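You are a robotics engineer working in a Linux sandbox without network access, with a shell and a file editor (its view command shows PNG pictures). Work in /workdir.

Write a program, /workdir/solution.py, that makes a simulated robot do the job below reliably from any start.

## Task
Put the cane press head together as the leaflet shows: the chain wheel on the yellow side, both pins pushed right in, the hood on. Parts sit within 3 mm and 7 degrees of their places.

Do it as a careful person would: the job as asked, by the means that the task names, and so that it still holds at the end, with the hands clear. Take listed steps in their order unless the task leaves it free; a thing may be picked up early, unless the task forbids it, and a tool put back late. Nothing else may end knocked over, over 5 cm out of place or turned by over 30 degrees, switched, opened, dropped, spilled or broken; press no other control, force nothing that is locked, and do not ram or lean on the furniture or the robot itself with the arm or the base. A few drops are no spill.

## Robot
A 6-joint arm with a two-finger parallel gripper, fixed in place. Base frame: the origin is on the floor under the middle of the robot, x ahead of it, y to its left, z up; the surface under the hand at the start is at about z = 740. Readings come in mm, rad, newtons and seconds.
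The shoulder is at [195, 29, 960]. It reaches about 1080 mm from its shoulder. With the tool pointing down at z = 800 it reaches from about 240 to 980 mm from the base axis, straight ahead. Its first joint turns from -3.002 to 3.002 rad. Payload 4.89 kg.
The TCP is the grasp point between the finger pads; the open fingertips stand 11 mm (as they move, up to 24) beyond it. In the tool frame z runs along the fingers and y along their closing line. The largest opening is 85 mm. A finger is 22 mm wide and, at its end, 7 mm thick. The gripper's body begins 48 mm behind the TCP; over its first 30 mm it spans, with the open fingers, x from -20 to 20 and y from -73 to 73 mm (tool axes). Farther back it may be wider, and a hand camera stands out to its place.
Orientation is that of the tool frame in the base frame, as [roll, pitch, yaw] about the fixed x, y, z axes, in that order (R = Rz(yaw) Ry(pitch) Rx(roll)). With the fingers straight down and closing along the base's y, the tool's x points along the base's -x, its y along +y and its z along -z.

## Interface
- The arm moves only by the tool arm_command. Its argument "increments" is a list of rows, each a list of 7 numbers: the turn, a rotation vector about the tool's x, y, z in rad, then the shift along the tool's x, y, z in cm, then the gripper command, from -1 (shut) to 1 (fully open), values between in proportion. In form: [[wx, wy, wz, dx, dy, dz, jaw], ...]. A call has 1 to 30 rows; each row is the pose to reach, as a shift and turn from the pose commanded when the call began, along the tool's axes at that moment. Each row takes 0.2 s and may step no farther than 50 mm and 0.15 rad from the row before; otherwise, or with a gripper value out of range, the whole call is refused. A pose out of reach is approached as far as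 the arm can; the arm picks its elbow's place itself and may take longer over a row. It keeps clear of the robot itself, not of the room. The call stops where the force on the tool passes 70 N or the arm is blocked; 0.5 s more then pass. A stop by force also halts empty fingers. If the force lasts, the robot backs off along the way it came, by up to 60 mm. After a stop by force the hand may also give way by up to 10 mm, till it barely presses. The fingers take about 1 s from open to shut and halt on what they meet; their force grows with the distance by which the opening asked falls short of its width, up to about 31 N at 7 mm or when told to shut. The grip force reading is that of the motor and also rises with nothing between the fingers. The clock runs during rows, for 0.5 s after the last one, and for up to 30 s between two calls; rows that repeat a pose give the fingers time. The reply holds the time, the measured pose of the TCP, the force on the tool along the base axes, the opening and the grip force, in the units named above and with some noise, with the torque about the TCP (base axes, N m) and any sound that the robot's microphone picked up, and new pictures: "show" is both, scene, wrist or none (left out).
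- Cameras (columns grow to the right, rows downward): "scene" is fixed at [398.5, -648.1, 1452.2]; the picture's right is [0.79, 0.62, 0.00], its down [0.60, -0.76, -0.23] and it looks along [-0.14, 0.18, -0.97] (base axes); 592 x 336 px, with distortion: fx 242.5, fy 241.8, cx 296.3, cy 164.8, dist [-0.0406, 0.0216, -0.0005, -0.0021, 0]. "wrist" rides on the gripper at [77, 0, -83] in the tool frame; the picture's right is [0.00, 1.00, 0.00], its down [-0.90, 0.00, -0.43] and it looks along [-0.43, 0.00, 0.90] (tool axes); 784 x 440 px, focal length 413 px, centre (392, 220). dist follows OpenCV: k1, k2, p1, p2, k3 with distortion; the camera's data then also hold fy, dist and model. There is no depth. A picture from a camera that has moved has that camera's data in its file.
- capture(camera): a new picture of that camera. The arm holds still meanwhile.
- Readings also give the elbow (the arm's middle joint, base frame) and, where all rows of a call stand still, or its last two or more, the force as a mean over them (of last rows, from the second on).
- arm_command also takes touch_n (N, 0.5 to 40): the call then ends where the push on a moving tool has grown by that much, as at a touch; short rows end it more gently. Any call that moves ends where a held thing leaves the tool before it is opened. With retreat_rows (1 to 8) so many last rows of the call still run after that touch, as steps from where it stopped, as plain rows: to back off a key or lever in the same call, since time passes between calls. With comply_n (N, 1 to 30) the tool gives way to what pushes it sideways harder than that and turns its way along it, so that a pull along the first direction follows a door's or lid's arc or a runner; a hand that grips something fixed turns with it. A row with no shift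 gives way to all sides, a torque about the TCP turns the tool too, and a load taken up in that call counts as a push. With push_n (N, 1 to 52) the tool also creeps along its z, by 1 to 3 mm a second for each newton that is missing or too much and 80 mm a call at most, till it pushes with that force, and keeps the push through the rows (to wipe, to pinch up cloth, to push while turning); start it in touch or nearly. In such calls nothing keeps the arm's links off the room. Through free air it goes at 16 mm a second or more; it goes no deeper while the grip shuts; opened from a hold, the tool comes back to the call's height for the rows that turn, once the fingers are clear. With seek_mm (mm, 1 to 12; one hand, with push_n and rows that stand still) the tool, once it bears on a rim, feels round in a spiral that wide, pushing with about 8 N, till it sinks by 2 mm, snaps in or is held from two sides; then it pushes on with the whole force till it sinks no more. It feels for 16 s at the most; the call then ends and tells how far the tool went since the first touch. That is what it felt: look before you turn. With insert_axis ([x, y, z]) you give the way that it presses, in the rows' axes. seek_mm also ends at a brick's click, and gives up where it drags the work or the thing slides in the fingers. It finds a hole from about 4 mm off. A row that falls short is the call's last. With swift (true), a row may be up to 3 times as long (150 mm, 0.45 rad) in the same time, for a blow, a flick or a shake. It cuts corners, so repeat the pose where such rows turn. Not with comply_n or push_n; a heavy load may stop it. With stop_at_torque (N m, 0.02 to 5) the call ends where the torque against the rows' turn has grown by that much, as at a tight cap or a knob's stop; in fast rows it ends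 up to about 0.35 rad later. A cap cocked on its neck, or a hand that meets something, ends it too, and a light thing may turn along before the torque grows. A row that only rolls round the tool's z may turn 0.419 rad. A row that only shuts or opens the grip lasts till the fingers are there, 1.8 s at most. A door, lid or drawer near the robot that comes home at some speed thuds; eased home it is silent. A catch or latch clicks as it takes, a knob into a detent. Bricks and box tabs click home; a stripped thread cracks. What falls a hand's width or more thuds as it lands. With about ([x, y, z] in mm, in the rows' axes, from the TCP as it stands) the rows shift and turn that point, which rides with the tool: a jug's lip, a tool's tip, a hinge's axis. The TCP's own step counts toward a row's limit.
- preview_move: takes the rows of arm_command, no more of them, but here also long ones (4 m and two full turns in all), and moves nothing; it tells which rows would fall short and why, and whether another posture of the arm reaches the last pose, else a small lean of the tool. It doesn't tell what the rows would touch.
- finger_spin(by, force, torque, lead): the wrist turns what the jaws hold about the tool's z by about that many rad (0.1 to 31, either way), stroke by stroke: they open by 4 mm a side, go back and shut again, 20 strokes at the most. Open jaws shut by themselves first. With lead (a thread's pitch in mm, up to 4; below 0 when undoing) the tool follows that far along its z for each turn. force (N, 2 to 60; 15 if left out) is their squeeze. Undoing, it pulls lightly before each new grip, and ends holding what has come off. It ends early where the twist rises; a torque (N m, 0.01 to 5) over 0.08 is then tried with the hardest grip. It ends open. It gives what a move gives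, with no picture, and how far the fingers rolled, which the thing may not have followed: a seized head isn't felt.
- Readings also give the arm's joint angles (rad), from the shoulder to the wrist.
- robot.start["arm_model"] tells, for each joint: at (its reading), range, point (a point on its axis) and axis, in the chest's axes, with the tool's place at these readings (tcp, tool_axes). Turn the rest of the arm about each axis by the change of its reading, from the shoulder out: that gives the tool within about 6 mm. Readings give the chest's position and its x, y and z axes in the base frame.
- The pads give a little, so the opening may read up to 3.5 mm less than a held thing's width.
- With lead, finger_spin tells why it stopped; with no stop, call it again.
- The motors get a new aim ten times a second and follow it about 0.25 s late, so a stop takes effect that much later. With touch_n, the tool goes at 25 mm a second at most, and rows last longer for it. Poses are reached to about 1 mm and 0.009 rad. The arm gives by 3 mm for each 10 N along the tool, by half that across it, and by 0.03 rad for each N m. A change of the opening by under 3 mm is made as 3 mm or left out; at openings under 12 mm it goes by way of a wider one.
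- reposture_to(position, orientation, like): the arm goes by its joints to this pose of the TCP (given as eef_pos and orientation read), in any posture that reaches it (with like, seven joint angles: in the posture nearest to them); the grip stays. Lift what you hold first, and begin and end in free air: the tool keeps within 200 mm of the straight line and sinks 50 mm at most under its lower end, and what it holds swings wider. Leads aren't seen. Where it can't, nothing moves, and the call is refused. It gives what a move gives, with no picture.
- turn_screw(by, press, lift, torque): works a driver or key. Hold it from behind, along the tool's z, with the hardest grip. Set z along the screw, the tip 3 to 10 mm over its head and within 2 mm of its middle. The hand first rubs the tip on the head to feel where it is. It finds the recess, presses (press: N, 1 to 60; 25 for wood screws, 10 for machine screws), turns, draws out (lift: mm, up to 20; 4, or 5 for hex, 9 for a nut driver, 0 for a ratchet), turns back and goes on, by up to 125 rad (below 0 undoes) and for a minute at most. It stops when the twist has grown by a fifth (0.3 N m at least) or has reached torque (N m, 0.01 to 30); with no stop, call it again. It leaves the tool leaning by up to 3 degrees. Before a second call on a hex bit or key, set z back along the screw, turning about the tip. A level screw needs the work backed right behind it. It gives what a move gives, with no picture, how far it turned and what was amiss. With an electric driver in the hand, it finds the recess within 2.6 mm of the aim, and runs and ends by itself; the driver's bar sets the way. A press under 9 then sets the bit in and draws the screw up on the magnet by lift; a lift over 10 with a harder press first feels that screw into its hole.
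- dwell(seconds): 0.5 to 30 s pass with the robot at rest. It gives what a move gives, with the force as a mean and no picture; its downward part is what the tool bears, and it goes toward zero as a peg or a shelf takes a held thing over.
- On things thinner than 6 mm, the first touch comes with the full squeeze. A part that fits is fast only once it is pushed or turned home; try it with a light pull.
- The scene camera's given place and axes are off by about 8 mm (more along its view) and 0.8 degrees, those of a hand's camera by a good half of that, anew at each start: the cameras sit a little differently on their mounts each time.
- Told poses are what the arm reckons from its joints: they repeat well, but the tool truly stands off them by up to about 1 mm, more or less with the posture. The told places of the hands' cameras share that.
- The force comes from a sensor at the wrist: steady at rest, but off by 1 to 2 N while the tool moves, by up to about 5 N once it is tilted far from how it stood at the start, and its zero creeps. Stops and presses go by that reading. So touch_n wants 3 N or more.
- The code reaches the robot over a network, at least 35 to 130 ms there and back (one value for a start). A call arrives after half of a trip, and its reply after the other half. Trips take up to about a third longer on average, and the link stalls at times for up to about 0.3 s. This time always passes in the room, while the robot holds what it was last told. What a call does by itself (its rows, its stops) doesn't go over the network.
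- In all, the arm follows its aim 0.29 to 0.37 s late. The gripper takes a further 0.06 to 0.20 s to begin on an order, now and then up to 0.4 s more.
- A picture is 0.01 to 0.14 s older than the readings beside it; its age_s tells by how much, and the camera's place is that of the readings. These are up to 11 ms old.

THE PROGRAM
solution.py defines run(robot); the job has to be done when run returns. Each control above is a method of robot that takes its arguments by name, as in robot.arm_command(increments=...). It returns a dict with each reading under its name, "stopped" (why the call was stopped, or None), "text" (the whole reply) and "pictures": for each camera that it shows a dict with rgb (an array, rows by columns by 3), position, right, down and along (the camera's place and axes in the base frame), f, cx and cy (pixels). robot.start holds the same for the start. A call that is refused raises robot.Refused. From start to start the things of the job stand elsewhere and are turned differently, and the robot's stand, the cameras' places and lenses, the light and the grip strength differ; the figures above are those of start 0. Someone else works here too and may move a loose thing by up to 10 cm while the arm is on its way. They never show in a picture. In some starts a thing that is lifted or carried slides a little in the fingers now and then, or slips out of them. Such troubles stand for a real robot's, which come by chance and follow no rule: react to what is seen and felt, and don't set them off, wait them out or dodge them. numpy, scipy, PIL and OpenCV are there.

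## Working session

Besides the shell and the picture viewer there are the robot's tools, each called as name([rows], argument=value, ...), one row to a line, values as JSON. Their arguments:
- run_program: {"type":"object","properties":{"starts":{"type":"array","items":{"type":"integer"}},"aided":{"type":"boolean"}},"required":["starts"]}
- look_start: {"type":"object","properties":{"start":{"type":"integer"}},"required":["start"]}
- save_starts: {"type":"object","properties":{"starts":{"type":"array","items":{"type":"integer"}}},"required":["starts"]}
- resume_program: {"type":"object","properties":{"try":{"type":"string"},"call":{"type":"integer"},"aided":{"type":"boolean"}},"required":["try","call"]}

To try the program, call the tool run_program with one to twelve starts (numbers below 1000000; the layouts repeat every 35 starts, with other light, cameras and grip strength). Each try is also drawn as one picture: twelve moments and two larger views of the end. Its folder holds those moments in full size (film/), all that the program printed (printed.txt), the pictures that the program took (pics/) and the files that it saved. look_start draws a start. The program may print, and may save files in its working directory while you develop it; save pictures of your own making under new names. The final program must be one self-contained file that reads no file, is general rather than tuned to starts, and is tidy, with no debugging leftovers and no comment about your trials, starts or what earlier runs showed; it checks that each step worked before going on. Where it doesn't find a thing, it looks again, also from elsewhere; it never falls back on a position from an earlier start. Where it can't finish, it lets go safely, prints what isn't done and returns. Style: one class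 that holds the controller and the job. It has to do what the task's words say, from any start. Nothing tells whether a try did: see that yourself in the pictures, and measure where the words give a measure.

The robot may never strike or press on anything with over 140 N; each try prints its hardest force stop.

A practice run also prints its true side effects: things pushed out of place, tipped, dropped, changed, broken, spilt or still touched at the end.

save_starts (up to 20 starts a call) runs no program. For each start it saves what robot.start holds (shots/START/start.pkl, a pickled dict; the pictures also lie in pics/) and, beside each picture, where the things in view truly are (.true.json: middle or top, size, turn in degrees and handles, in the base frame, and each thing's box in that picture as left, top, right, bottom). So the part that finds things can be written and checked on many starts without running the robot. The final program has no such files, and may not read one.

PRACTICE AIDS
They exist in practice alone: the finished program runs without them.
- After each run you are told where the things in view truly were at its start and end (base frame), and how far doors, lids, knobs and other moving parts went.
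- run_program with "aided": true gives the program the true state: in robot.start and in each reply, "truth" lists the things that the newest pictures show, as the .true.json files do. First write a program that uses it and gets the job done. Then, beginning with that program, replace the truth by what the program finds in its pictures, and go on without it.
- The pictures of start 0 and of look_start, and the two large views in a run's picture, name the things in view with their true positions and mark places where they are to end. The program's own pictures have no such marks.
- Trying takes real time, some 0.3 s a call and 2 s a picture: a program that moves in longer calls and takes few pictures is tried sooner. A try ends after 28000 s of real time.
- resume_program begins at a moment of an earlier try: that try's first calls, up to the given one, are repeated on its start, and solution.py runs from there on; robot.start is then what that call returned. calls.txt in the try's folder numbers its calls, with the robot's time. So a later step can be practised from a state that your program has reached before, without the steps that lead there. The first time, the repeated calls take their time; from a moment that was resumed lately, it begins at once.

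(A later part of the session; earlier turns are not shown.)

```bash
cd /workdir && ls runs | tail -30 && cat dev/trace.py && sed -n 1,200p runs/022_start127/trace.txt | cut -c1-220 | head -80
```

```text
019_start112
019_start113
019_start114
019_start115
019_start116
020_start108
020_start110
020_start111
020_start114
020_start115
020_start116
020_start117
020_start118
020_start119
020_start120
020_start121
020_start122
021_start114
022_start110
022_start114
022_start123
022_start124
022_start125
022_start126
022_start127
022_start128
022_start129
022_start130
022_start131
022_start132


# ======================================================================= development trace (not shipped)
import pickle as _pk, time as _tm
_L = open('trace.txt', 'w'); _T = open('stops.txt', 'w'); _KEYS = {'stopped', 'text', 'time', 'eef_pos', 'orientation', 'force', 'ft_torque', 'opening', 'finger_force', 'joint angles', 'elbow', 'chest position', 'chest axes', 'pictures', 'truth'}; _EV = []; _S = Record(calls=0, depth=0, truth=None, quiet=0)
def _f(v, n=1): return '[' + ' '.join('%.*f' % (n, x) for x in np.ravel(v)) + ']'
def _tw(T): return _f(untwist(T) / DEGREES)
def _log(c, *a): print('%d %.0fs' % (_S.calls, c.reply['time']), ' ' * _S.depth, *a, file=_L, flush=True)
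_NAMES = {'cane press frame': 'frame', 'juice pan': 'pan', 'locking pin': 'pin', 'roller hood': 'hood', 'cane press head leaflet': 'leaflet', 'cane bearing board': 'board', 'cane roller board': 'board'}
def _err(kind, T):
    L = [t for t in _S.truth or [] if _NAMES.get(t['name'], t['name']) == kind.name]
    if not L: return ''
    m = apply(T, (kind.body.low + kind.body.high) / 2); t = min(L, key=lambda t: np.linalg.norm(m - t['centre']))
    return 'err' + _f(_S.c.frame.pose[:3, :3].T @ (m - t['centre']) if _S.c.frame else m - t['centre'], 0) + ' tilt%s' % t['tilt']
def _snap(c, tag, views, **k):
    _EV.append(dict(tag=tag, call=_S.calls, views=[(v.n, v.fingers) for v in views], mount_error=c.mount_error, tint=c.table_tint, table_z=c.table_z, edge=c.table_edge,
                    things=[(t.kind.name if t.kind.name != 'stand' else 'stand%d' % (t.kind is c.kinds['pin'].stand), t.pose, bool(t.step), t is c.held) for t in c.things], truth=_S.truth, tool=c.measured(), **k))
class _Robot:
    def __init__(s, r): s.r = r; s.start = r.start; s.Refused = r.Refused
    def __getattr__(s, name):
        def call(**k):
            out = getattr(s.r, name)(**k); _S.calls += 1
            if out.get('truth') and out.get('pictures'): _S.truth = out['truth']
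            if out.get('stopped'): print(_S.calls, '      STOP', out['stopped'][:60], _f(out['force']), 'open', out['opening'], file=_L, flush=True); print(_S.calls, out['text'], file=_T, flush=True)
            extra = {k: out[k] for k in set(out) - _KEYS if not k.startswith(('joints allow', 'taken', 'mean force', 'stopped in'))}
            if extra: print(_S.calls, '      EXTRA', extra, file=_L, flush=True)
            return out
        return call
def _wrap(name, before=None, after=None, quiet=False):
    old = getattr(CanePress, name)
    def new(c, *a, **k):
        if before and not _S.quiet: before(c, *a, **k)
        _S.depth += 1; _S.quiet += quiet
        try: r = old(c, *a, **k)
        except RuntimeError as e:
            if not getattr(e, 'seen', 0): _log(c, 'RAISE', e); e.seen = 1
            raise
        finally: _S.depth -= 1; _S.quiet -= quiet
        if after and not _S.quiet: after(c, r, *a, **k)
        return r
    setattr(CanePress, name, new)
_mv = CanePress.make_view
def _make_view(c, p):
    _S.c = c; v = _mv(c, p); v.n = _S.calls; return v
CanePress.make_view = _make_view
def _res(f): return '%s sup %.2f len %d' % (f.kind.name, f.support, f.length) + (' match 0 merit %.2f' % f.merit if hasattr(f, 'merit') else '') + ' ' + _err(f.kind, f.pose)
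def _at(c, T): return _f(apply(inv(c.frame.pose), T[:3, 3]), 0) + ' up' + _f(T[2, :3], 2) if c.frame else ''
def _fit(c, r, kind, T, views, *a, **k):
    if _S.where == 'measure_grip' and _EV[-1]['where'] == 'measure_grip' and _EV[-1]['call'] == _S.calls: return
    _log(c, 'fit', _res(r), 'moved', _tw(inv(T) @ r.pose)); _snap(c, 'fit', views, kind=kind.name, start=T, pose=r.pose, support=r.support, where=_S.where)
_wrap('fit', after=_fit)
def _ident(c, r, kind, sheets, place, *a, **k):
    _log(c, 'identify', r and _res(r) + _at(c, r.pose)); _snap(c, 'identify', [s[0] for s in sheets], kind=kind.name, start=pose(place), pose=r and r.pose, where=_S.where)
_wrap('identify', after=_ident, quiet=True)
_wrap('shake', after=lambda c, r, b, *a: _log(c, 'shake %.2f -> %.2f' % (b.support, r.support), _tw(inv(b.pose) @ r.pose)), quiet=True)
def _loc(c, r, kind, views, *a, **k):
    _log(c, 'locate', kind.name, ' | '.join('%.2f %s' % (f.merit, _at(c, f.pose)) for f in r)); _snap(c, 'locate', views, kind=kind.name, poses=[f.pose for f in r], where=_S.where)
_wrap('locate', after=_loc, quiet=True)
_S.where = ''
def _where(n):
    def b(c, *a, **k): _S.where = n; _log(c, n, *[x.name for x in a if hasattr(x, 'way')], 'cpu %d' % _tm.process_time() if n in ('do', 'survey') else '')
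    return b
for _n in 'survey find_frame calibrate inspect pick measure_grip track_frame put_down insert view_seat do back_off reseat check withdraw'.split():
    if hasattr(CanePress, _n): _wrap(_n, before=_where(_n))
_wrap('plan_direct', after=lambda c, r, t, s, p: _log(c, 'direct', r and 'cost %.1f lean %d/%d short %d open %d w %d' % (r.cost, lean(r.pick.tool), lean(r.seat @ r.pick.grip.pose), r.short, r.pick.opening, r.pick.grip.width)))
_wrap('plan_rest', after=lambda c, r, t, p: _log(c, 'rest', r and 'cost %.1f lean %d/%d' % (r.pick.cost, lean(r.pick.tool), lean(r.rest @ r.pick.grip.pose)) + _at(c, r.rest)))
_wrap('creep', after=lambda c, r, T, *a, **k: _log(c, 'creep', r, 'left', _f(c.frame.pose[:3, :3].T @ (c.measured() - T)[:3, 3]), 'F', _f(c.frame.pose[:3, :3].T @ np.array(c.reply['force']))))
_wrap('set_fingers', after=lambda c, r, o: _log(c, 'fingers %.0f -> %.1f' % (o, c.reply['opening']), 'F', _f(np.array(c.reply['force']))))
_wrap('let_go', before=lambda c: _log(c, 'let go F', _f(c.frame.pose[:3, :3].T @ np.array(c.reply['force'])), 'at', _f(apply(inv(c.frame.pose), c.held.pose[:3, 3]))))
_wrap('view_seat', after=lambda c, r, s: _log(c, 'seat', r is not None and _tw(inv(c.frame.pose @ s.part.seat) @ r)))
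_wrap('measure_grip', after=lambda c, r, v: _log(c, 'in hand', _tw(c.held.in_hand @ c.held.grip.pose), 'by origin', _f((c.held.in_hand - inv(c.held.grip.pose))[:3, 3]), _err(c.held.kind, c.held.pose)))
_run = run
def run(robot):
    try: _run(_Robot(robot))
    finally:
        print('cpu %d calls %d' % (_tm.process_time(), _S.calls)); _pk.dump(dict(start=robot.start, events=_EV), open('events.pkl', 'wb'))
0 0s  back_off 
0 0s  survey cpu 1
0 0s   find_frame 
2 5s    locate frame 0.51 
10 19s    locate frame 0.54 [-9 -1 -0] up[-0.00 -0.00 1.00]
10 19s    fit frame sup 0.67 len 2724 err[-4 -7 2] tilt0 moved [-0.6 -0.1 0.9 -0.0 0.1 0.0]
10 19s    locate frame 0.57 [9 -0 -2] up[0.00 -0.00 1.00]
10 19s    fit frame sup 0.68 len 3726 err[5 -7 -1] tilt0 moved [0.1 -0.1 -0.1 -0.1 -0.1 -0.1]
10 19s    locate frame 0.50 [-0 1 4] up[0.00 0.00 1.00]
10 19s    fit frame sup 0.68 len 3021 err[5 -6 3] tilt0 moved [0.0 0.1 1.1 0.1 0.0 0.0]
10 19s    locate frame 0.49 [2 9 -1] up[-0.00 0.00 1.00]
10 19s    fit frame sup 0.64 len 3291 err[7 3 2] tilt0 moved [-0.0 0.4 0.8 0.3 0.2 -0.1]
10 19s    calibrate 
10 19s     fit frame sup 0.63 len 12700 err[0 -1 0] tilt0 moved [0.3 -0.0 0.3 0.0 0.0 0.2]
26 43s   calibrate 
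26 43s    fit frame sup 0.59 len 25138 err[0 -1 0] tilt0 moved [-0.0 -0.0 0.2 0.0 0.0 0.0]
26 43s   identify leaflet sup 0.51 len 2784 match 0 merit 0.40 err[-1 1 0] tilt0[-66 287 1] up[-0.00 -0.00 1.00]
26 43s   identify leaflet sup 0.58 len 3081 match 0 merit 0.45 err[-1 1 0] tilt0[-66 287 0] up[-0.00 -0.00 1.00]
26 43s   locate board 0.60 [-270 -68 -1] up[-0.00 0.00 1.00] | 0.43 [286 43 -1] up[0.00 0.00 1.00]
26 43s   locate hood 0.55 [298 -81 28] up[-0.00 0.01 1.00]
26 43s   locate drive roller 0.38 [284 54 38] up[0.00 -0.15 0.99]
26 43s   locate plain roller 0.51 [269 141 37] up[0.00 0.10 1.00]
26 43s   locate pan 0.65 [-382 -201 20] up[-0.15 -0.11 0.98]
26 43s   locate pin 0.44 [-158 -148 29] up[-0.01 -0.02 1.00] | 0.43 [-217 -159 28] up[-0.00 0.00 1.00]
26 43s   locate nylon bearing 0.69 [-297 110 21] up[0.01 0.00 -1.00] | 0.68 [-17 -123 21] up[0.00 -0.00 1.00]
26 43s   locate cap bearing 0.54 [-425 -101 18] up[0.01 0.01 1.00] | 0.54 [-226 -6 28] up[0.00 0.01 1.00]
26 43s   locate bronze bearing 0.68 [-303 -22 21] up[0.01 -0.00 1.00] | 0.57 [-180 -231 10] up[-0.02 0.00 1.00]
26 43s  do pan cpu 24
26 43s   inspect 
30 68s    identify pan sup 0.47 len 2492 match 0 merit 0.45 err[0 -0 0] tilt10[-382 -201 19] up[-0.15 -0.11 0.98]
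30 68s    shake 0.47 -> 0.47 [0.0 0.0 0.0 0.0 0.0 0.0]
30 68s   direct cost 1.7 lean 11/0 short 0 open 72 w 56
30 68s   pick 
32 72s    fit pan sup 0.38 len 1750 err[0 -0 0] tilt10 moved [-0.1 -0.1 0.0 -0.0 -0.1 0.2]
34 76s    creep True left [0.0 -0.2 0.2] F [-0.6 0.5 0.2]
35 78s    fingers 0 -> 56.4 F [0.2 0.5 -0.1]
37       STOP stopped in row 8: the held thing left the tool; the commande [0.4 0.1 -0.1] open 8.0
37 81s    RAISE the pan slipped out of the fingers
37 81s  back_off 
37 81s  survey cpu 26
37 81s   find_frame 
45 97s    calibrate 
45 97s     fit frame sup 0.61 len 12864 err[0 -1 -0] tilt0 moved [0.3 -0.2 -0.5 0.0 -0.0 -0.1]
61 118s   calibrate 
61 118s    fit frame sup 0.61 len 23396 err[0 -1 -0] tilt0 moved [-0.1 0.0 0.1 0.0 0.0 0.1]
61 118s   identify leaflet sup 0.53 len 3233 match 0 merit 0.44 err[-0 1 0] tilt0[-66 287 1] up[0.00 -0.00 1.00]
61 118s   identify leaflet sup 0.53 len 3330 match 0 merit 0.44 err[-0 1 1] tilt0[-66 286 1] up[0.00 -0.00 1.00]
61 118s   identify leaflet sup 0.51 len 3313 match 0 merit 0.41 err[-0 1 1] tilt0[-66 286 1] up[0.00 -0.00 1.00]
61 118s   locate board 0.59 [-270 -68 -1] up[-0.00 0.00 1.00] | 0.46 [286 43 -1] up[0.00 0.00 1.00]
61 118s   locate hood 0.54 [299 -81 28] up[0.00 -0.00 1.00]
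61 118s   locate drive roller 0.34 [284 54 38] up[0.00 -0.04 1.00]
61 118s   locate plain roller 0.52 [269 141 38] up[-0.00 0.01 1.00]
61 118s   locate pan 0.62 [-338 -167 20] up[0.01 -0.01 1.00]
61 118s   locate pin 0.53 [-159 -148 29] up[-0.01 -0.08 1.00] | 0.45 [-218 -159 29] up[0.00 0.07 1.00]
61 118s   locate nylon bearing 0.79 [-17 -123 21] up[-0.00 -0.01 1.00] | 0.58 [-297 110 21] up[0.01 -0.01 1.00]
61 118s   locate cap bearing 0.51 [-226 -6 27] up[-0.01 -0.00 1.00] | 0.50 [-425 -101 18] up[0.00 -0.01 1.00]
61 118s   locate bronze bearing 0.70 [-303 -22 21] up[-0.01 -0.00 1.00] | 0.54 [-180 -231 11] up[0.01 0.02 1.00]
61 118s  do pan cpu 43
61 118s   inspect 
65 141s    identify pan sup 0.57 len 2357 match 0 merit 0.57 err[-0 -1 -0] tilt0[-337 -167 20] up[0.01 -0.00 1.00]
65 141s    shake 0.57 -> 0.57 [0.0 0.0 0.0 0.0 0.0 0.0]
65 141s   direct cost 1.4 lean 0/0 short 0 open 72 w 56
65 141s   pick 
67 145s    fit pan sup 0.12 len 1759 err[-30 -57 -0] tilt0 moved [-0.4 -0.7 0.0 0.0 0.0 0.2]
67 145s    RAISE the pan has been moved
67 145s  back_off 
67 145s  survey cpu 45
67 145s   find_frame 
75 160s    calibrate 
75 160s     fit frame sup 0.61 len 12694 err[0 -1 1] tilt0 moved [-0.0 0.2 1.0 0.0 -0.0 0.2]
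91 180s   calibrate 
91 180s    fit frame sup 0.57 len 22703 err[0 -1 1] tilt0 moved [-0.2 -0.0 -0.0 0.0 0.0 -0.1]
91 180s   identify leaflet sup 0.48 len 3564 match 0 merit 0.42 err[-1 1 2] tilt0[-66 286 1] up[-0.00 -0.00 1.00]
91 180s   identify leaflet sup 0.51 len 3909 match 0 merit 0.44 err[0 1 2] tilt0[-65 286 2] up[-0.00 -0.00 1.00]
91 180s   identify leaflet sup 0.52 len 3615 match 0 merit 0.44 err[-1 1 1] tilt0[-66 287 1] up[-0.00 -0.00 1.00]
91 180s   locate board 0.60 [-270 -68 -1] up[-0.00 0.00 1.00] | 0.43 [287 42 -1] up[0.00 0.00 1.00]
91 180s   locate hood 0.54 [298 -81 28] up[0.00 -0.02 1.00]
91 180s   locate drive roller 0.39 [284 54 38] up[-0.00 0.23 0.97]
91 180s   locate plain roller 0.52 [269 141 37] up[-0.00 0.07 1.00]
91 180s   locate pan 0.63 [-307 -110 20] up[0.00 -0.02 1.00]
```

```bash
cd /workdir && export OMP_NUM_THREADS=1 OPENBLAS_NUM_THREADS=1 && cat dev/slips.py && python3 dev/slips.py '02[0-2]*' | cut -c1-250 | tail -50; df -h /workdir | tail -1
```

```text
import sys,re,glob
for p in sys.argv[1:]:
  for f in sorted(glob.glob(f'/workdir/runs/{p}/trace.txt')):
    L=open(f).read().split('\n'); last={}
    for i,l in enumerate(L):
        m=re.search(r'identify (\w+).*?(\[-?\d+ -?\d+ -?\d+\]) up',l)
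        if m: last[m[1]]=m[2]
        m=re.search(r'RAISE the (\w+).* (slipped|has been moved|failed|isn.t where)',l) if 'grip on' not in l else re.search(r'grip on the (\w+).* (failed)',l)
        if m:
            nxt=next((x for x in L[i:] if 'locate '+m[1] in x),'')
            print(f.split('/')[-2],l.split()[0],m[1],m[2],last.get(m[1]),'->',re.sub(r'.*locate \D+','',nxt))
020_start110 77 bronze slipped [-358 125 11] -> 0.49 [-360 123 11] up[-0.01 0.02 1.00]
020_start110 235 cap slipped [-133 -233 23] -> 
020_start111 133 nylon has been moved [-84 -248 21] -> 0.76 [-44 -201 20] up[-0.00 -0.00 1.00]
020_start114 78 bronze slipped [18 -168 11] -> 0.58 [6 -119 11] up[0.00 -0.00 -1.00]
020_start115 32 pan has been moved [-393 94 16] -> 0.62 [-443 154 10] up[-0.00 0.01 1.00]
020_start117 279 hood slipped [207 -241 28] -> 0.57 [201 -251 26] up[0.04 -0.21 0.98]
020_start122 32 pan has been moved [-34 -135 9] -> 0.73 [17 -149 10] up[-0.00 -0.01 1.00]
022_start124 74 bronze has been moved [-10 -170 11] -> 0.63 [-12 -108 10] up[-0.02 0.00 1.00]
022_start126 83 bronze slipped [-411 -206 15] -> 0.64 [-122 4 11] up[-0.02 -0.00 1.00]
022_start126 172 nylon slipped [-300 90 25] -> 0.67 [-394 81 20] up[0.00 -0.00 1.00] | 0.61 [-372 136 12] up[-1.00 -0.01 0.00]
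022_start127 37 pan slipped [-382 -201 19] -> 0.62 [-338 -167 20] up[0.01 -0.01 1.00]
022_start127 67 pan has been moved [-337 -167 20] -> 0.63 [-307 -110 20] up[0.00 -0.02 1.00]
022_start127 241 nylon slipped [-297 110 21] -> 0.62 [53 148 13] up[-1.00 0.01 0.01]
022_start129 36 pan failed [-103 -194 10] -> 0.74 [-46 -167 10] up[0.00 -0.01 1.00]
022_start131 180 cap failed [-309 27 28] -> 0.65 [-344 143 17] up[0.01 0.01 1.00] | 0.58 [-331 -70 28] up[-0.00 0.00 1.00]
022_start132 37 pan slipped [-388 56 19] -> 0.60 [-391 59 18] up[-0.15 -0.06 0.99]
022_start132 113 bronze slipped [-377 -13 21] -> 0.47 [-387 -15 18] up[0.00 0.51 0.86]
022_start132 150 bronze slipped [-388 -14 17] -> 0.53 [-394 -14 16] up[-0.01 1.00 -0.02]
/dev/vda        252G  5.5G   76G   7% /
```

```bash
cd /workdir && sed -n 81,175p runs/022_start127/trace.txt | cut -c1-200; cat dev/ev.py | head -60; ls runs/022_start127 runs/022_start127/pics | head -40
```

```text
91 180s   locate pin 0.51 [-158 -148 29] up[0.02 0.07 1.00] | 0.43 [-218 -159 29] up[-0.02 -0.04 1.00]
91 180s   locate nylon bearing 0.65 [-17 -123 21] up[0.00 -0.00 1.00] | 0.61 [-297 110 21] up[0.00 -0.00 1.00]
91 180s   locate cap bearing 0.57 [-425 -101 18] up[0.01 -0.01 1.00] | 0.51 [-226 -6 28] up[0.01 -0.00 1.00]
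91 180s   locate bronze bearing 0.67 [-303 -22 21] up[0.00 -0.00 1.00] | 0.45 [-181 -231 10] up[-0.02 0.02 1.00]
91 180s  do pan cpu 70
91 180s   inspect 
95 210s    identify pan sup 0.64 len 2703 match 0 merit 0.63 err[0 -1 1] tilt0[-307 -110 21] up[-0.00 0.02 1.00]
95 210s    shake 0.64 -> 0.64 [0.0 0.0 0.0 0.0 0.0 0.0]
95 210s   direct cost 1.4 lean 0/0 short 0 open 72 w 56
95 210s   pick 
97 215s    fit pan sup 0.40 len 1757 err[0 -1 1] tilt0 moved [-0.3 0.4 -0.0 -0.0 0.0 0.6]
99 219s    creep True left [-0.1 0.1 0.5] F [-0.1 0.5 0.2]
100 222s    fingers 0 -> 56.0 F [0.3 -0.2 -0.1]
101 223s   insert pan 
103 227s    track_frame 
103 227s     fit frame sup 0.65 len 1949 err[0 -1 1] tilt0 moved [0.1 -0.4 0.0 0.0 -0.0 -0.1]
103 227s     measure_grip 
103 227s      fit pan sup 0.47 len 2102 err[0 -1 4] tilt4 moved [-0.7 0.6 -0.6 0.0 3.2 -0.1]
103 227s      shake 0.47 -> 0.47 [0.0 0.0 0.0 0.0 0.0 0.0]
103 227s      shake 0.46 -> 0.46 [0.0 0.0 0.0 0.0 0.0 0.0]
103 227s    in hand [-0.3 0.6 0.0 -0.0 3.2 0.1] by origin [0.7 0.6 0.6] err[0 -1 4] tilt4
105       STOP stopped in row 30: the force on the tool changed by as much  [1.0 0.2 1.8] open 56.0
105 239s    creep False left [0.5 0.4 6.6] F [-0.4 0.9 1.8]
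108 243s    track_frame 
108 243s     fit frame sup 0.66 len 1946 err[0 -1 1] tilt0 moved [-0.1 0.1 0.1 0.0 0.0 -0.1]
108 243s     measure_grip 
108 243s      fit pan sup 0.37 len 2067 err[1 -1 2] tilt0 moved [0.4 0.1 -1.1 0.0 0.7 -0.3]
108 243s      shake 0.44 -> 0.44 [0.0 0.0 0.0 0.0 0.0 0.0]
108 243s      shake 0.37 -> 0.49 [-0.8 0.1 3.0 -0.0 -0.3 0.0]
108 243s    in hand [-0.2 1.0 -1.9 -0.1 3.5 0.4] by origin [1.0 0.9 -1.3] err[2 -1 6] tilt0
110       STOP stopped in row 30: the force on the tool changed by as much  [0.5 -0.2 -0.6] open 56.0
110 255s    creep False left [0.7 0.6 8.2] F [0.1 0.5 -0.6]
113 260s    track_frame 
113 260s     fit frame sup 0.60 len 1986 err[0 -1 1] tilt0 moved [0.0 -0.0 -0.0 0.0 -0.0 0.0]
113 260s     measure_grip 
113 260s      fit pan sup 0.57 len 1740 err[1 -1 3] tilt1 moved [0.3 0.3 -1.4 -0.1 -1.1 -0.1]
113 260s      shake 0.57 -> 0.57 [0.0 0.0 0.0 0.0 0.0 0.0]
113 260s      shake 0.42 -> 0.42 [0.0 0.0 0.0 0.0 0.0 0.0]
113 260s    in hand [-0.0 1.3 -0.3 0.0 2.5 0.5] by origin [0.7 1.2 0.2] err[1 -1 3] tilt1
115       STOP stopped in row 30: the force on the tool changed by as much  [1.1 0.4 1.4] open 56.0
115 272s    creep False left [0.4 0.6 6.9] F [-0.6 1.0 1.4]
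118 276s    track_frame 
118 276s     fit frame sup 0.63 len 1956 err[0 -1 1] tilt0 moved [0.0 0.2 -0.0 0.0 -0.0 0.0]
118 276s     measure_grip 
118 276s      fit pan sup 0.52 len 1789 err[1 -1 3] tilt1 moved [0.1 -0.5 -0.5 0.1 -0.9 0.2]
118 276s      shake 0.52 -> 0.52 [0.0 0.0 0.0 0.0 0.0 0.0]
118 276s      shake 0.47 -> 0.47 [0.0 0.0 0.0 0.0 0.0 0.0]
118 276s    in hand [0.2 0.7 0.4 -0.1 1.5 0.3] by origin [0.6 0.7 0.7] err[1 -1 3] tilt1
120       STOP stopped in row 27: the force on the tool changed by as much  [0.0 0.7 -0.1] open 56.0
120 287s    creep False left [-0.2 -0.3 11.2] F [-0.7 -0.1 -0.1]
123 292s    track_frame 
123 292s     fit frame sup 0.66 len 2029 err[0 -1 1] tilt0 moved [0.2 -0.0 -0.1 0.0 0.0 -0.1]
123 292s     measure_grip 
123 292s      fit pan sup 0.51 len 1794 err[1 -1 2] tilt1 moved [-0.2 0.2 -0.3 0.1 -0.1 0.2]
123 292s      shake 0.51 -> 0.51 [0.0 0.0 0.0 0.0 0.0 0.0]
123 292s      shake 0.45 -> 0.51 [-0.1 1.1 0.4 -0.0 -0.3 -0.0]
123 292s    in hand [0.4 0.9 0.8 -0.1 1.5 0.2] by origin [0.8 0.9 1.0] err[1 -1 2] tilt1
125       STOP stopped in row 30: the force on the tool changed by as much  [0.6 0.0 0.1] open 56.0
125 303s    creep False left [0.0 0.0 6.9] F [-0.1 0.6 0.1]
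128 308s    track_frame 
128 308s     fit frame sup 0.68 len 1968 err[0 -1 1] tilt0 moved [-0.2 -0.2 0.1 0.0 -0.0 0.0]
128 308s     measure_grip 
128 308s      fit pan sup 0.44 len 1950 err[1 -1 2] tilt1 moved [0.8 -0.0 -0.5 0.0 -0.0 -0.0]
128 308s      shake 0.44 -> 0.54 [-0.1 0.3 0.6 -0.0 0.6 0.2]
128 308s      shake 0.44 -> 0.52 [-0.2 1.1 0.4 0.0 0.1 -0.1]
128 308s    in hand [-0.6 1.1 0.5 -0.2 2.1 0.0] by origin [0.1 1.2 0.9] err[1 -1 3] tilt1
130       STOP stopped in row 30: the force on the tool changed by as much  [0.6 -0.1 0.4] open 56.0
130 320s    creep False left [-0.0 -0.0 6.2] F [-0.0 0.6 0.4]
130 320s    let go F [-0.0 0.6 0.4] at [-2.1 0.0 25.2]
131 321s     fingers 65 -> 65.2 F [0.8 0.0 0.5]
132 324s   check pan 
132 324s     view_seat pan 
136 333s      track_frame 
136 333s       fit frame sup 0.58 len 7156 err[0 -1 1] tilt0 moved [-0.0 0.1 0.0 0.0 -0.0 0.1]
136 333s      fit pan sup 0.56 len 1543 err[1 -0 -1] tilt0 moved [1.5 -1.1 -1.5 -0.7 -1.2 0.4]
136 333s      shake 0.56 -> 0.59 [1.5 0.7 1.2 0.5 1.2 -0.6]
136 333s    seat [3.0 -0.4 -0.2 -0.2 0.0 -0.1]
136 333s    reseat pan 
138 345s     creep True left [0.3 0.2 0.5] F [-0.2 0.7 0.2]
139 347s     fingers 0 -> 56.0 F [-0.4 1.0 3.9]
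142       STOP stopped in row 5: the force on the tool changed by as much a [1.0 -0.1 -0.5] open 56.0
142 352s     creep False left [0.4 0.6 4.5] F [-0.1 1.0 -0.5]
142 352s     let go F [-0.1 1.0 -0.5] at [0.4 0.6 23.5]
143 353s      fingers 65 -> 65.2 F [0.9 0.3 -0.5]
144 356s     view_seat pan 
148 365s      track_frame 
148 365s       fit frame sup 0.61 len 7154 err[0 -1 1] tilt0 moved [0.1 0.2 -0.1 0.0 -0.0 -0.0]
148 365s      fit pan sup 0.57 len 1567 err[-1 -1 1] tilt0 moved [0.2 0.2 0.0 -0.2 -0.3 0.5]
148 365s      shake 0.57 -> 0.57 [0.0 0.0 0.0 0.0 0.0 0.0]
148 365s    seat [0.2 0.2 0.0 -0.2 -0.3 0.5]
148 365s  do bronze bearing cpu 81
148 365s   inspect 
152 373s    identify bronze bearing sup 0.62 len 1390 match 0 merit 0.56 err[-0 -1 1] tilt0[-303 -22 21] up[-0.00 -0.00 1.00]
152 373s    shake 0.62 -> 0.62 [0.0 0.0 0.0 0.0 0.0 0.0]
152 373s   direct cost 2.6 lean 0/0 short 55 open 41 w 25
# replays logged events offline
from off import *
import json,glob
def events(run):
    d=pickle.load(open(f'/workdir/runs/{run}/events.pkl','rb')); c=CanePress(Record(start=d['start'])); c.run=run; c.cache={}
    caps=[int(l.split()[0]) for l in open(f'/workdir/runs/{run}/calls.txt') if 'capture' in l]
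    files=sorted(glob.glob(f'/workdir/runs/{run}/pics/*_wrist.png'),key=lambda f:int(os.path.basename(f).split('_')[0]))[1:]
    assert len(caps)==len(files),(len(caps),len(files)); c.files=dict(zip(caps,files))
    return c,d['events']
def view_of(c,n,fingers):
    key=(n,fingers,tuple(c.table_tint))
    if key not in c.cache:
        p=json.load(open(c.files[n][:-3]+'json')); p['rgb']=cv2.imread(c.files[n])[...,::-1]
        v=c.make_view(p); v.fingers=fingers; v.n=n; c.cache[key]=v
    return c.cache[key]
def restore(c,e):
    c.mount_error,c.table_tint,c.table_z,c.table_edge=e['mount_error'],e['tint'],e['table_z'],e['edge']; c.held=None; c.things=[]
    for n,T,seated,held in e['things']:
        K=c.kinds['pin'].stand if n=='stand1' else c.kinds['drive roller'].stand if n=='stand0' else c.kinds[n]
        t=Record(kind=K,pose=T,step=seated or None); c.things.append(t)
        if held: c.held=t; t.in_hand=inv(e['tool'])@T
        if n=='frame': c.frame=t
    return [view_of(c,*v) for v in e['views']]
def at(E,call,kind=None,k=0): return [e for e in E if e['call']==call and (kind is None or e['kind']==kind)][k]
def res(c,e,key='pose'): return Record(kind=c.kinds[e['kind']],pose=e[key])
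runs/022_start127:
calls.txt
events.pkl
film
film.png
pics
printed.txt
solution.py
stops.txt
trace.txt

runs/022_start127/pics:
000_scene.json
000_scene.png
000_wrist.json
000_wrist.png
002_wrist.json
002_wrist.png
005_wrist.json
005_wrist.png
008_wrist.json
008_wrist.png
010_wrist.json
010_wrist.png
013_wrist.json
013_wrist.png
016_wrist.json
016_wrist.png
018_wrist.json
018_wrist.png
020_wrist.json
020_wrist.png
023_wrist.json
023_wrist.png
025_wrist.json
025_wrist.png
028_wrist.json
028_wrist.png
030_wrist.json
030_wrist.png
```

```bash
cd /workdir && cat dev/build.sh dev/buildf.sh; ls dev; cat dev/force*.py 2>/dev/null; cat dev/sum.py
```

```text
#!/bin/sh
cd /workdir; cat src/*.py > solution.py; [ "$1" = final ] || cat dev/trace.py >> solution.py; python -m pyflakes solution.py 2>/dev/null; python -c "import ast;ast.parse(open('/workdir/solution.py').read())"
#!/bin/sh
cd /workdir; dev/build.sh; sed "s/FORCE_PLAN/$1/" dev/force.py >> solution.py
__pycache__
build.sh
buildf.sh
ed.py
ev.py
ex.py
fake.py
final.py
fitdim.py
force.py
geo.py
mont.py
off.py
reid.py
reloc.py
slips.py
stats.py
sum.py
tr.sh
trace.py
why.py

# ======================================================================= forced drops (not shipped)
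_rng = None; _dropped = {}
_FORCE = FORCE_PLAN
_insert, _travel = CanePress.insert, CanePress.travel
def _ins(c, step):
    global _rng
    _rng = _rng or np.random.default_rng(int(abs(c.robot.start['eef_pos'][0] * 100 + c.frame.pose[0, 3])))
    k = [s is step for s in c.steps].index(True); c._drop = None
    if k in _FORCE and k not in _dropped: _dropped[k] = 1; c._drop = _FORCE[k]
    return _insert(c, step)
def _trav(c, T):
    if getattr(c, '_drop', None) and c.held:
        lo, hi = c._drop; c._drop = None
        d = (c.aim - T)[:3, 3] * (1, 1, 0); far = min(np.linalg.norm(d), _rng.uniform(lo, hi))
        S = moved(T, unit(d) * far)
        if lo > 900: S = c.aim
        else: _travel(c, S)
        _log(c, 'FORCED DROP', c.held.kind.name, _at(c, c.held.pose))
        c.set_fingers(min(85, c.held.grip.width + 12)); c.set_fingers(0)
    return _travel(c, T)
CanePress.insert, CanePress.travel = _ins, _trav
# one compact report a run: anomalies in the trace, and true final offsets
import sys,re; sys.path.insert(0,'/workdir/dev')
from final import *
np.set_printoptions(linewidth=200,precision=1,suppress=True)
for p in sys.argv[1:]:
  for f in sorted(glob.glob(f'/workdir/runs/{p}/trace.txt'),key=os.path.getmtime):
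    run=f.split('/')[-2]; out=[]; part=''; creeps=0
    for l in open(f):
        w=l.split(); t=' '.join(w[2:]); n=[float(x) for x in re.findall(r'-?\d+\.?\d*',t)]
        def say(s): out.append(f'{w[0]} {part[:6]}: {s}')
        if t.startswith('do '): part=t[3:]
        if t.startswith('RAISE'): say(t[6:].replace('the ','').replace(' out of fingers',''))
        elif t.startswith('insert'): creeps=0
        elif t.startswith('in hand'):
            creeps+=1
            if creeps>1: say('RETRY')
            if max(map(abs,n[6:9]))>2.2 or abs(n[4])>3: say('hand %s tilt %.0f %s'%(n[6:9],n[4],t[t.find('err'):]))
        elif t.startswith('seat [') and (np.linalg.norm(n[:3])>1.5 or np.linalg.norm(n[3:])>3): say(t)
        elif t.startswith('seat False'): say('empty seat')
        elif t.startswith('reseat'): say('reseat')
        elif t.startswith('rest'): say(t[:26])
        elif t.startswith('direct') and n and (n[0]-n[3]/25>4 or n[3]>56): say(t[:42])
        elif t.startswith('identify') and (not n or n[3]<0.36): say('id '+(' '.join(w[3:4]+w[-12:-3]) if n else 'None'))
        elif w[1]=='STOP' and 'force on the tool changed' not in l and 'left the tool' not in l: say(l.strip()[:110])
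    try: A=finals(pickle.load(open(f[:-9]+"events.pkl","rb"))["events"]); d=np.linalg.norm(A,axis=1)
    except Exception: d=np.zeros(0)
    print(run,'true off',d); print('   '+' | '.join(out)[:1500])
```

```bash
cd /workdir && rm -rf runs/019_*/pics runs/016_*/pics runs/015_*/pics; dev/buildf.sh "{3:(999,999),6:(150,250),9:(999,999),10:(80,200),11:(20,120)}" && tail -5 solution.py
```

```text
        else: _travel(c, S)
        _log(c, 'FORCED DROP', c.held.kind.name, _at(c, c.held.pose))
        c.set_fingers(min(85, c.held.grip.width + 12)); c.set_fingers(0)
    return _travel(c, T)
CanePress.insert, CanePress.travel = _ins, _trav
```

run_program(starts=[0,3,8,13,21,27], aided=true)

```text
start 0: the program ran to its end; ended at 1294 s after 623 calls; force stops 0; side effects: none; picture: runs/023_start0/film.png
truly, at the start (base frame, mm): cane press frame middle [388.0, -555.0, 823.0], turned -130.0 degrees; bronze bearing middle [217.0, -450.0, 751.0], turned -66.0 degrees; bronze bearing middle [499.0, -437.0, 761.0], turned -90.0 degrees; nylon bearing middle [583.0, -411.0, 771.0], turned 103.0 degrees; nylon bearing middle [305.0, -316.0, 761.0], turned -17.0 degrees; cap bearing middle [723.0, -261.0, 758.0], turned -161.0 degrees; cap bearing middle [643.0, -295.0, 768.0], turned 96.0 degrees; juice pan middle [511.0, -174.0, 760.0], turned -88.0 degrees; locking pin middle [460.0, -296.0, 769.0], turned -135.0 degrees; locking pin middle [418.0, -339.0, 769.0], turned -135.0 degrees; drive roller middle [142.0, -727.0, 778.0], turned -42.0 degrees; plain roller middle [208.0, -785.0, 778.0], turned -42.0 degrees; roller hood middle [114.0, -582.0, 769.0], turned 31.0 degrees; cane bearing board middle [530.0, -318.0, 755.0], turned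 -135.0 degrees
truly, at the end (base frame, mm): cane press frame middle [388.0, -555.0, 823.0], turned -130.0 degrees; bronze bearing middle [426.0, -509.0, 789.0], turned -130.0 degrees; bronze bearing middle [350.0, -601.0, 789.0], turned -130.0 degrees; nylon bearing middle [427.0, -509.0, 821.0], turned 50.0 degrees; nylon bearing middle [349.0, -602.0, 821.0], turned -131.0 degrees; cap bearing middle [350.0, -601.0, 860.0], turned -130.0 degrees; cap bearing middle [427.0, -509.0, 860.0], turned 50.0 degrees; juice pan middle [387.0, -556.0, 763.0], turned 50.0 degrees; locking pin middle [346.0, -597.0, 882.0], turned -130.0 degrees; locking pin middle [423.0, -505.0, 882.0], turned 50.0 degrees; drive roller middle [387.0, -558.0, 799.0], turned -40.0 degrees; plain roller middle [388.0, -556.0, 841.0], turned 140.0 degrees; roller hood middle [387.0, -554.0, 917.0], turned 50.0 degrees; cane press head leaflet middle [544.0, -759.0, 873.0], turned -130.0 degrees; cane roller board middle [135.0, -718.0, 759.0], turned -132.0 degrees; cane bearing board middle [531.0, -318.0, 755.0], turned -135.0 degrees
Setback: the drive roller slipped out of the fingers.
Setback: the nylon bearing isn't where it was.
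Setback: the plain roller slipped out of the fingers.
Setback: the pin slipped out of the fingers.
Setback: the pin slipped out of the fingers.
Setback: the hood slipped out of the fingers.
Setback: no clear way for the arm.
Setback: no clear way for the arm.
Setback: no clear way for the arm.
The press head is assembled.
cpu 199 calls 623

start 3: the program ran to its end; ended at 1760 s after 889 calls; force stops 0; side effects: none; picture: runs/023_start3/film.png
truly, at the start (base frame, mm): cane press frame middle [830.0, -370.0, 823.0], turned -90.0 degrees; bronze bearing middle [927.0, -329.0, 751.0], turned 13.0 degrees; bronze bearing middle [706.0, -372.0, 751.0], turned -105.0 degrees; nylon bearing middle [886.0, -247.0, 758.0], turned -87.0 degrees; nylon bearing middle [711.0, -303.0, 761.0], turned 145.0 degrees; cap bearing middle [890.0, -25.0, 768.0], turned -98.0 degrees; cap bearing middle [753.0, -63.0, 768.0], turned -174.0 degrees; juice pan middle [755.0, 62.0, 755.0], turned 11.0 degrees; locking pin middle [732.0, -137.0, 769.0], turned -87.0 degrees; locking pin middle [735.0, -197.0, 769.0], turned -87.0 degrees; drive roller middle [804.0, -676.0, 778.0], turned -1.0 degrees; plain roller middle [892.0, -674.0, 778.0], turned -1.0 degrees; roller hood middle [674.0, -596.0, 769.0], turned -60.0 degrees
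truly, at the end (base frame, mm): cane press frame middle [830.0, -370.0, 823.0], turned -90.0 degrees; bronze bearing middle [831.0, -310.0, 789.0], turned 90.0 degrees; nylon bearing middle [830.0, -309.0, 821.0], turned -90.0 degrees; nylon bearing middle [830.0, -430.0, 821.0], turned 90.0 degrees; cap bearing middle [829.0, -310.0, 860.0], turned 90.0 degrees; cap bearing middle [829.0, -430.0, 860.0], turned -90.0 degrees; juice pan middle [831.0, -371.0, 763.0], turned 90.0 degrees; locking pin middle [825.0, -429.0, 882.0], turned -90.0 degrees; locking pin middle [796.0, -251.0, 747.0], turned 89.0 degrees; drive roller middle [831.0, -372.0, 799.0], turned 180.0 degrees; plain roller middle [830.0, -370.0, 841.0], turned -180.0 degrees; roller hood middle [674.0, -596.0, 769.0], turned -60.0 degrees; cane bearing board middle [795.0, -98.0, 755.0], turned -87.0 degrees
Setback: the drive roller slipped out of the fingers.
Setback: no clear way for the arm.
Setback: the cap bearing slipped out of the fingers.
Setback: the cap bearing slipped out of the fingers.
Setback: the pin slipped out of the fingers.
Setback: no pin is to be had.
Setback: no pin is to be had.
Setback: no pin is to be had.
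Setback: no pin is to be had.
Setback: no pin is to be had.
Setback: no pin is to be had.
Setback: no pin is to be had.
Setback: no pin is to be had.
Setback: no pin is to be had.
Setback: no pin is to be had.
Setback: no pin is to be had.
Setback: no pin is to be had.
Setback: no pin is to be had.
Setback: no pin is to be had.
Setback: no pin is to be had.
Not done: pin, hood.
cpu 349 calls 889

start 8: the program ran to its end; ended at 1428 s after 704 calls; force stops 0; side effects: mia idle on the floor; picture: runs/023_start8/film.png
truly, at the start (base frame, mm): cane press frame middle [414.0, -508.0, 823.0], turned -125.0 degrees; bronze bearing middle [257.0, -426.0, 751.0], turned -128.0 degrees; bronze bearing middle [332.0, -356.0, 751.0], turned -167.0 degrees; nylon bearing middle [535.0, -579.0, 761.0], turned 150.0 degrees; nylon bearing middle [608.0, -481.0, 771.0], turned -92.0 degrees; cap bearing middle [448.0, -225.0, 758.0], turned -4.0 degrees; cap bearing middle [822.0, -320.0, 758.0], turned 156.0 degrees; juice pan middle [690.0, -332.0, 760.0], turned -155.0 degrees; locking pin middle [531.0, -296.0, 769.0], turned -135.0 degrees; locking pin middle [488.0, -339.0, 769.0], turned -135.0 degrees; drive roller middle [210.0, -725.0, 778.0], turned -45.0 degrees; plain roller middle [274.0, -786.0, 778.0], turned -45.0 degrees; roller hood middle [92.0, -672.0, 769.0], turned -170.0 degrees; cane bearing board middle [601.0, -318.0, 755.0], turned -135.0 degrees
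truly, at the end (base frame, mm): cane press frame middle [414.0, -508.0, 823.0], turned -125.0 degrees; bronze bearing middle [379.0, -556.0, 789.0], turned -126.0 degrees; bronze bearing middle [449.0, -459.0, 789.0], turned -125.0 degrees; nylon bearing middle [379.0, -557.0, 821.0], turned 54.0 degrees; nylon bearing middle [450.0, -459.0, 821.0], turned -126.0 degrees; cap bearing middle [448.0, -225.0, 758.0], turned -4.0 degrees; cap bearing middle [822.0, -320.0, 758.0], turned 156.0 degrees; juice pan middle [415.0, -508.0, 763.0], turned -125.0 degrees; locking pin middle [531.0, -296.0, 769.0], turned -135.0 degrees; locking pin middle [488.0, -339.0, 769.0], turned -135.0 degrees; drive roller middle [412.0, -510.0, 799.0], turned -36.0 degrees; plain roller middle [-324.0, -358.0, 20.0], turned -3.0 degrees; roller hood middle [92.0, -672.0, 769.0], turned -170.0 degrees; cane roller board middle [203.0, -715.0, 759.0], turned -135.0 degrees; cane press head leaflet middle [609.0, -734.0, 873.0], turned -141.0 degrees; cane bearing board middle [601.0, -318.0, 755.0], turned -135.0 degrees
Setback: the drive roller slipped out of the fingers.
Setback: the plain roller slipped out of the fingers.
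Setback: no plain roller is to be had.
Setback: no plain roller is to be had.
Setback: no plain roller is to be had.
Setback: no plain roller is to be had.
Setback: no plain roller is to be had.
Setback: no plain roller is to be had.
Setback: no plain roller is to be had.
Setback: no plain roller is to be had.
Setback: no plain roller is to be had.
Setback: no plain roller is to be had.
Setback: no plain roller is to be had.
Setback: no plain roller is to be had.
Setback: no plain roller is to be had.
Setback: no plain roller is to be had.
Setback: no plain roller is to be had.
Setback: no plain roller is to be had.
Setback: no plain roller is to be had.
Setback: no plain roller is to be had.
Not done: plain roller, cap bearing, cap bearing, pin, pin, hood.
cpu 292 calls 704

start 13: the program ran to its end; ended at 1831 s after 886 calls; force stops 0; side effects: none; picture: runs/023_start13/film.png
truly, at the start (base frame, mm): cane press frame middle [499.0, -621.0, 823.0], turned -130.0 degrees; bronze bearing middle [513.0, -273.0, 751.0], turned -76.0 degrees; bronze bearing middle [446.0, -499.0, 751.0], turned -156.0 degrees; nylon bearing middle [611.0, -522.0, 753.0], turned 104.0 degrees; nylon bearing middle [727.0, -397.0, 771.0], turned 67.0 degrees; cap bearing middle [787.0, -263.0, 763.0], turned 111.0 degrees; cap bearing middle [700.0, -182.0, 768.0], turned -15.0 degrees; juice pan middle [860.0, -328.0, 757.0], turned -57.0 degrees; locking pin middle [617.0, -324.0, 769.0], turned -139.0 degrees; locking pin middle [572.0, -363.0, 769.0], turned -139.0 degrees; drive roller middle [273.0, -794.0, 778.0], turned -50.0 degrees; plain roller middle [332.0, -860.0, 778.0], turned -50.0 degrees; roller hood middle [209.0, -754.0, 769.0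], turned 39.0 degrees
truly, at the end (base frame, mm): cane press frame middle [500.0, -620.0, 823.0], turned -130.0 degrees; bronze bearing middle [538.0, -575.0, 789.0], turned -130.0 degrees; nylon bearing middle [461.0, -667.0, 821.0], turned 50.0 degrees; nylon bearing middle [538.0, -574.0, 821.0], turned 50.0 degrees; cap bearing middle [461.0, -666.0, 860.0], turned 51.0 degrees; cap bearing middle [537.0, -574.0, 860.0], turned -129.0 degrees; juice pan middle [499.0, -620.0, 763.0], turned 51.0 degrees; locking pin middle [457.0, -664.0, 882.0], turned -130.0 degrees; locking pin middle [615.0, -519.0, 752.0], turned 133.0 degrees; drive roller middle [498.0, -623.0, 799.0], turned -40.0 degrees; plain roller middle [500.0, -619.0, 841.0], turned 140.0 degrees; roller hood middle [207.0, -753.0, 769.0], turned 39.0 degrees; cane press head leaflet middle [709.0, -799.0, 873.0], turned -125.0 degrees; cane bearing board middle [686.0, -351.0, 755.0], turned -139.0 degrees
Setback: no bronze bearing is to be had.
Setback: the drive roller slipped out of the fingers.
Setback: the nylon bearing has been moved.
Setback: the plain roller slipped out of the fingers.
Setback: the pin slipped out of the fingers.
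Setback: the pin slipped out of the fingers.
Setback: no pin is to be had.
Setback: no pin is to be had.
Setback: no pin is to be had.
Setback: no pin is to be had.
Setback: no pin is to be had.
Setback: no pin is to be had.
Setback: no pin is to be had.
Setback: no pin is to be had.
Setback: no pin is to be had.
Setback: no pin is to be had.
Setback: no pin is to be had.
Setback: no pin is to be had.
Setback: no pin is to be had.
Setback: no pin is to be had.
Not done: pin, hood.
cpu 394 calls 886

start 21: the program ran to its end; ended at 1677 s after 878 calls; force stops 0; side effects: none; picture: runs/023_start21/film.png
truly, at the start (base frame, mm): cane press frame middle [855.0, -328.0, 823.0], turned -95.0 degrees; bronze bearing middle [688.0, 100.0, 756.0], turned -44.0 degrees; bronze bearing middle [680.0, -215.0, 751.0], turned -126.0 degrees; nylon bearing middle [972.0, 56.0, 761.0], turned 149.0 degrees; nylon bearing middle [972.0, -38.0, 765.0], turned 74.0 degrees; cap bearing middle [622.0, -170.0, 758.0], turned -13.0 degrees; cap bearing middle [867.0, -94.0, 768.0], turned 99.0 degrees; juice pan middle [710.0, -28.0, 760.0], turned 5.0 degrees; locking pin middle [735.0, -84.0, 769.0], turned -90.0 degrees; locking pin middle [735.0, -144.0, 769.0], turned -90.0 degrees; drive roller middle [804.0, -600.0, 778.0], turned 2.0 degrees; plain roller middle [891.0, -594.0, 778.0], turned 2.0 degrees; roller hood middle [662.0, -509.0, 769.0], turned 70.0 degrees
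truly, at the end (base frame, mm): cane press frame middle [855.0, -328.0, 823.0], turned -95.0 degrees; bronze bearing middle [861.0, -268.0, 789.0], turned -95.0 degrees; nylon bearing middle [849.0, -388.0, 821.0], turned 84.0 degrees; nylon bearing middle [860.0, -269.0, 821.0], turned 85.0 degrees; cap bearing middle [860.0, -269.0, 860.0], turned -95.0 degrees; cap bearing middle [848.0, -388.0, 860.0], turned 85.0 degrees; juice pan middle [855.0, -328.0, 763.0], turned -95.0 degrees; locking pin middle [844.0, -387.0, 882.0], turned -95.0 degrees; locking pin middle [789.0, -210.0, 747.0], turned 98.0 degrees; drive roller middle [855.0, -331.0, 799.0], turned 174.0 degrees; plain roller middle [855.0, -328.0, 841.0], turned -5.0 degrees; roller hood middle [662.0, -509.0, 769.0], turned 70.0 degrees; cane bearing board middle [800.0, -50.0, 755.0], turned -90.0 degrees; cane press head leaflet middle [1105.0, -287.0, 873.0], turned -88.0 degrees
Setback: the drive roller slipped out of the fingers.
Setback: the nylon bearing slipped out of the fingers.
Setback: no clear way for the arm.
Setback: the pin slipped out of the fingers.
Setback: no pin is to be had.
Setback: no pin is to be had.
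Setback: no pin is to be had.
Setback: no pin is to be had.
Setback: no pin is to be had.
Setback: no pin is to be had.
Setback: no pin is to be had.
Setback: no pin is to be had.
Setback: no pin is to be had.
Setback: no pin is to be had.
Setback: no pin is to be had.
Setback: no pin is to be had.
Setback: no pin is to be had.
Setback: no pin is to be had.
Setback: no pin is to be had.
Setback: no pin is to be had.
Not done: pin, hood.
cpu 329 calls 878

start 27: the program ran to its end; ended at 1723 s after 898 calls; force stops 0; side effects: none; picture: runs/023_start27/film.png
truly, at the start (base frame, mm): cane press frame middle [346.0, -724.0, 823.0], turned -134.0 degrees; bronze bearing middle [597.0, -442.0, 761.0], turned -36.0 degrees; bronze bearing middle [522.0, -380.0, 761.0], turned -10.0 degrees; nylon bearing middle [750.0, -534.0, 761.0], turned -146.0 degrees; nylon bearing middle [439.0, -818.0, 761.0], turned -174.0 degrees; cap bearing middle [394.0, -407.0, 753.0], turned -77.0 degrees; cap bearing middle [354.0, -451.0, 757.0], turned -172.0 degrees; juice pan middle [654.0, -482.0, 758.0], turned -152.0 degrees; locking pin middle [445.0, -520.0, 769.0], turned -135.0 degrees; locking pin middle [402.0, -562.0, 769.0], turned -135.0 degrees; drive roller middle [155.0, -922.0, 778.0], turned -45.0 degrees; roller hood middle [125.0, -794.0, 769.0], turned -106.0 degrees; cane bearing board middle [515.0, -541.0, 755.0], turned -135.0 degrees
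truly, at the end (base frame, mm): cane press frame middle [345.0, -724.0, 823.0], turned -134.0 degrees; bronze bearing middle [304.0, -768.0, 789.0], turned -133.0 degrees; bronze bearing middle [387.0, -681.0, 789.0], turned -133.0 degrees; nylon bearing middle [303.0, -768.0, 821.0], turned -134.0 degrees; nylon bearing middle [386.0, -681.0, 821.0], turned -134.0 degrees; cap bearing middle [386.0, -680.0, 860.0], turned 46.0 degrees; cap bearing middle [303.0, -768.0, 860.0], turned 46.0 degrees; juice pan middle [345.0, -725.0, 763.0], turned -134.0 degrees; locking pin middle [300.0, -764.0, 882.0], turned -134.0 degrees; locking pin middle [404.0, -600.0, 757.0], turned -135.0 degrees; drive roller middle [344.0, -726.0, 799.0], turned 137.0 degrees; plain roller middle [345.0, -724.0, 841.0], turned 136.0 degrees; roller hood middle [125.0, -794.0, 769.0], turned -106.0 degrees; cane bearing board middle [515.0, -542.0, 755.0], turned -135.0 degrees
Setback: the drive roller slipped out of the fingers.
Setback: the nylon bearing has been moved.
Setback: no clear way for the arm.
Setback: the pin slipped out of the fingers.
Setback: no pin is to be had.
Setback: no pin is to be had.
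Setback: no pin is to be had.
Setback: no pin is to be had.
Setback: no pin is to be had.
Setback: no pin is to be had.
Setback: no pin is to be had.
Setback: no pin is to be had.
Setback: no pin is to be had.
Setback: no pin is to be had.
Setback: no pin is to be had.
Setback: no pin is to be had.
Setback: no pin is to be had.
Setback: no pin is to be had.
Setback: no pin is to be had.
Setback: no pin is to be had.
Not done: pin, hood.
cpu 348 calls 898
```

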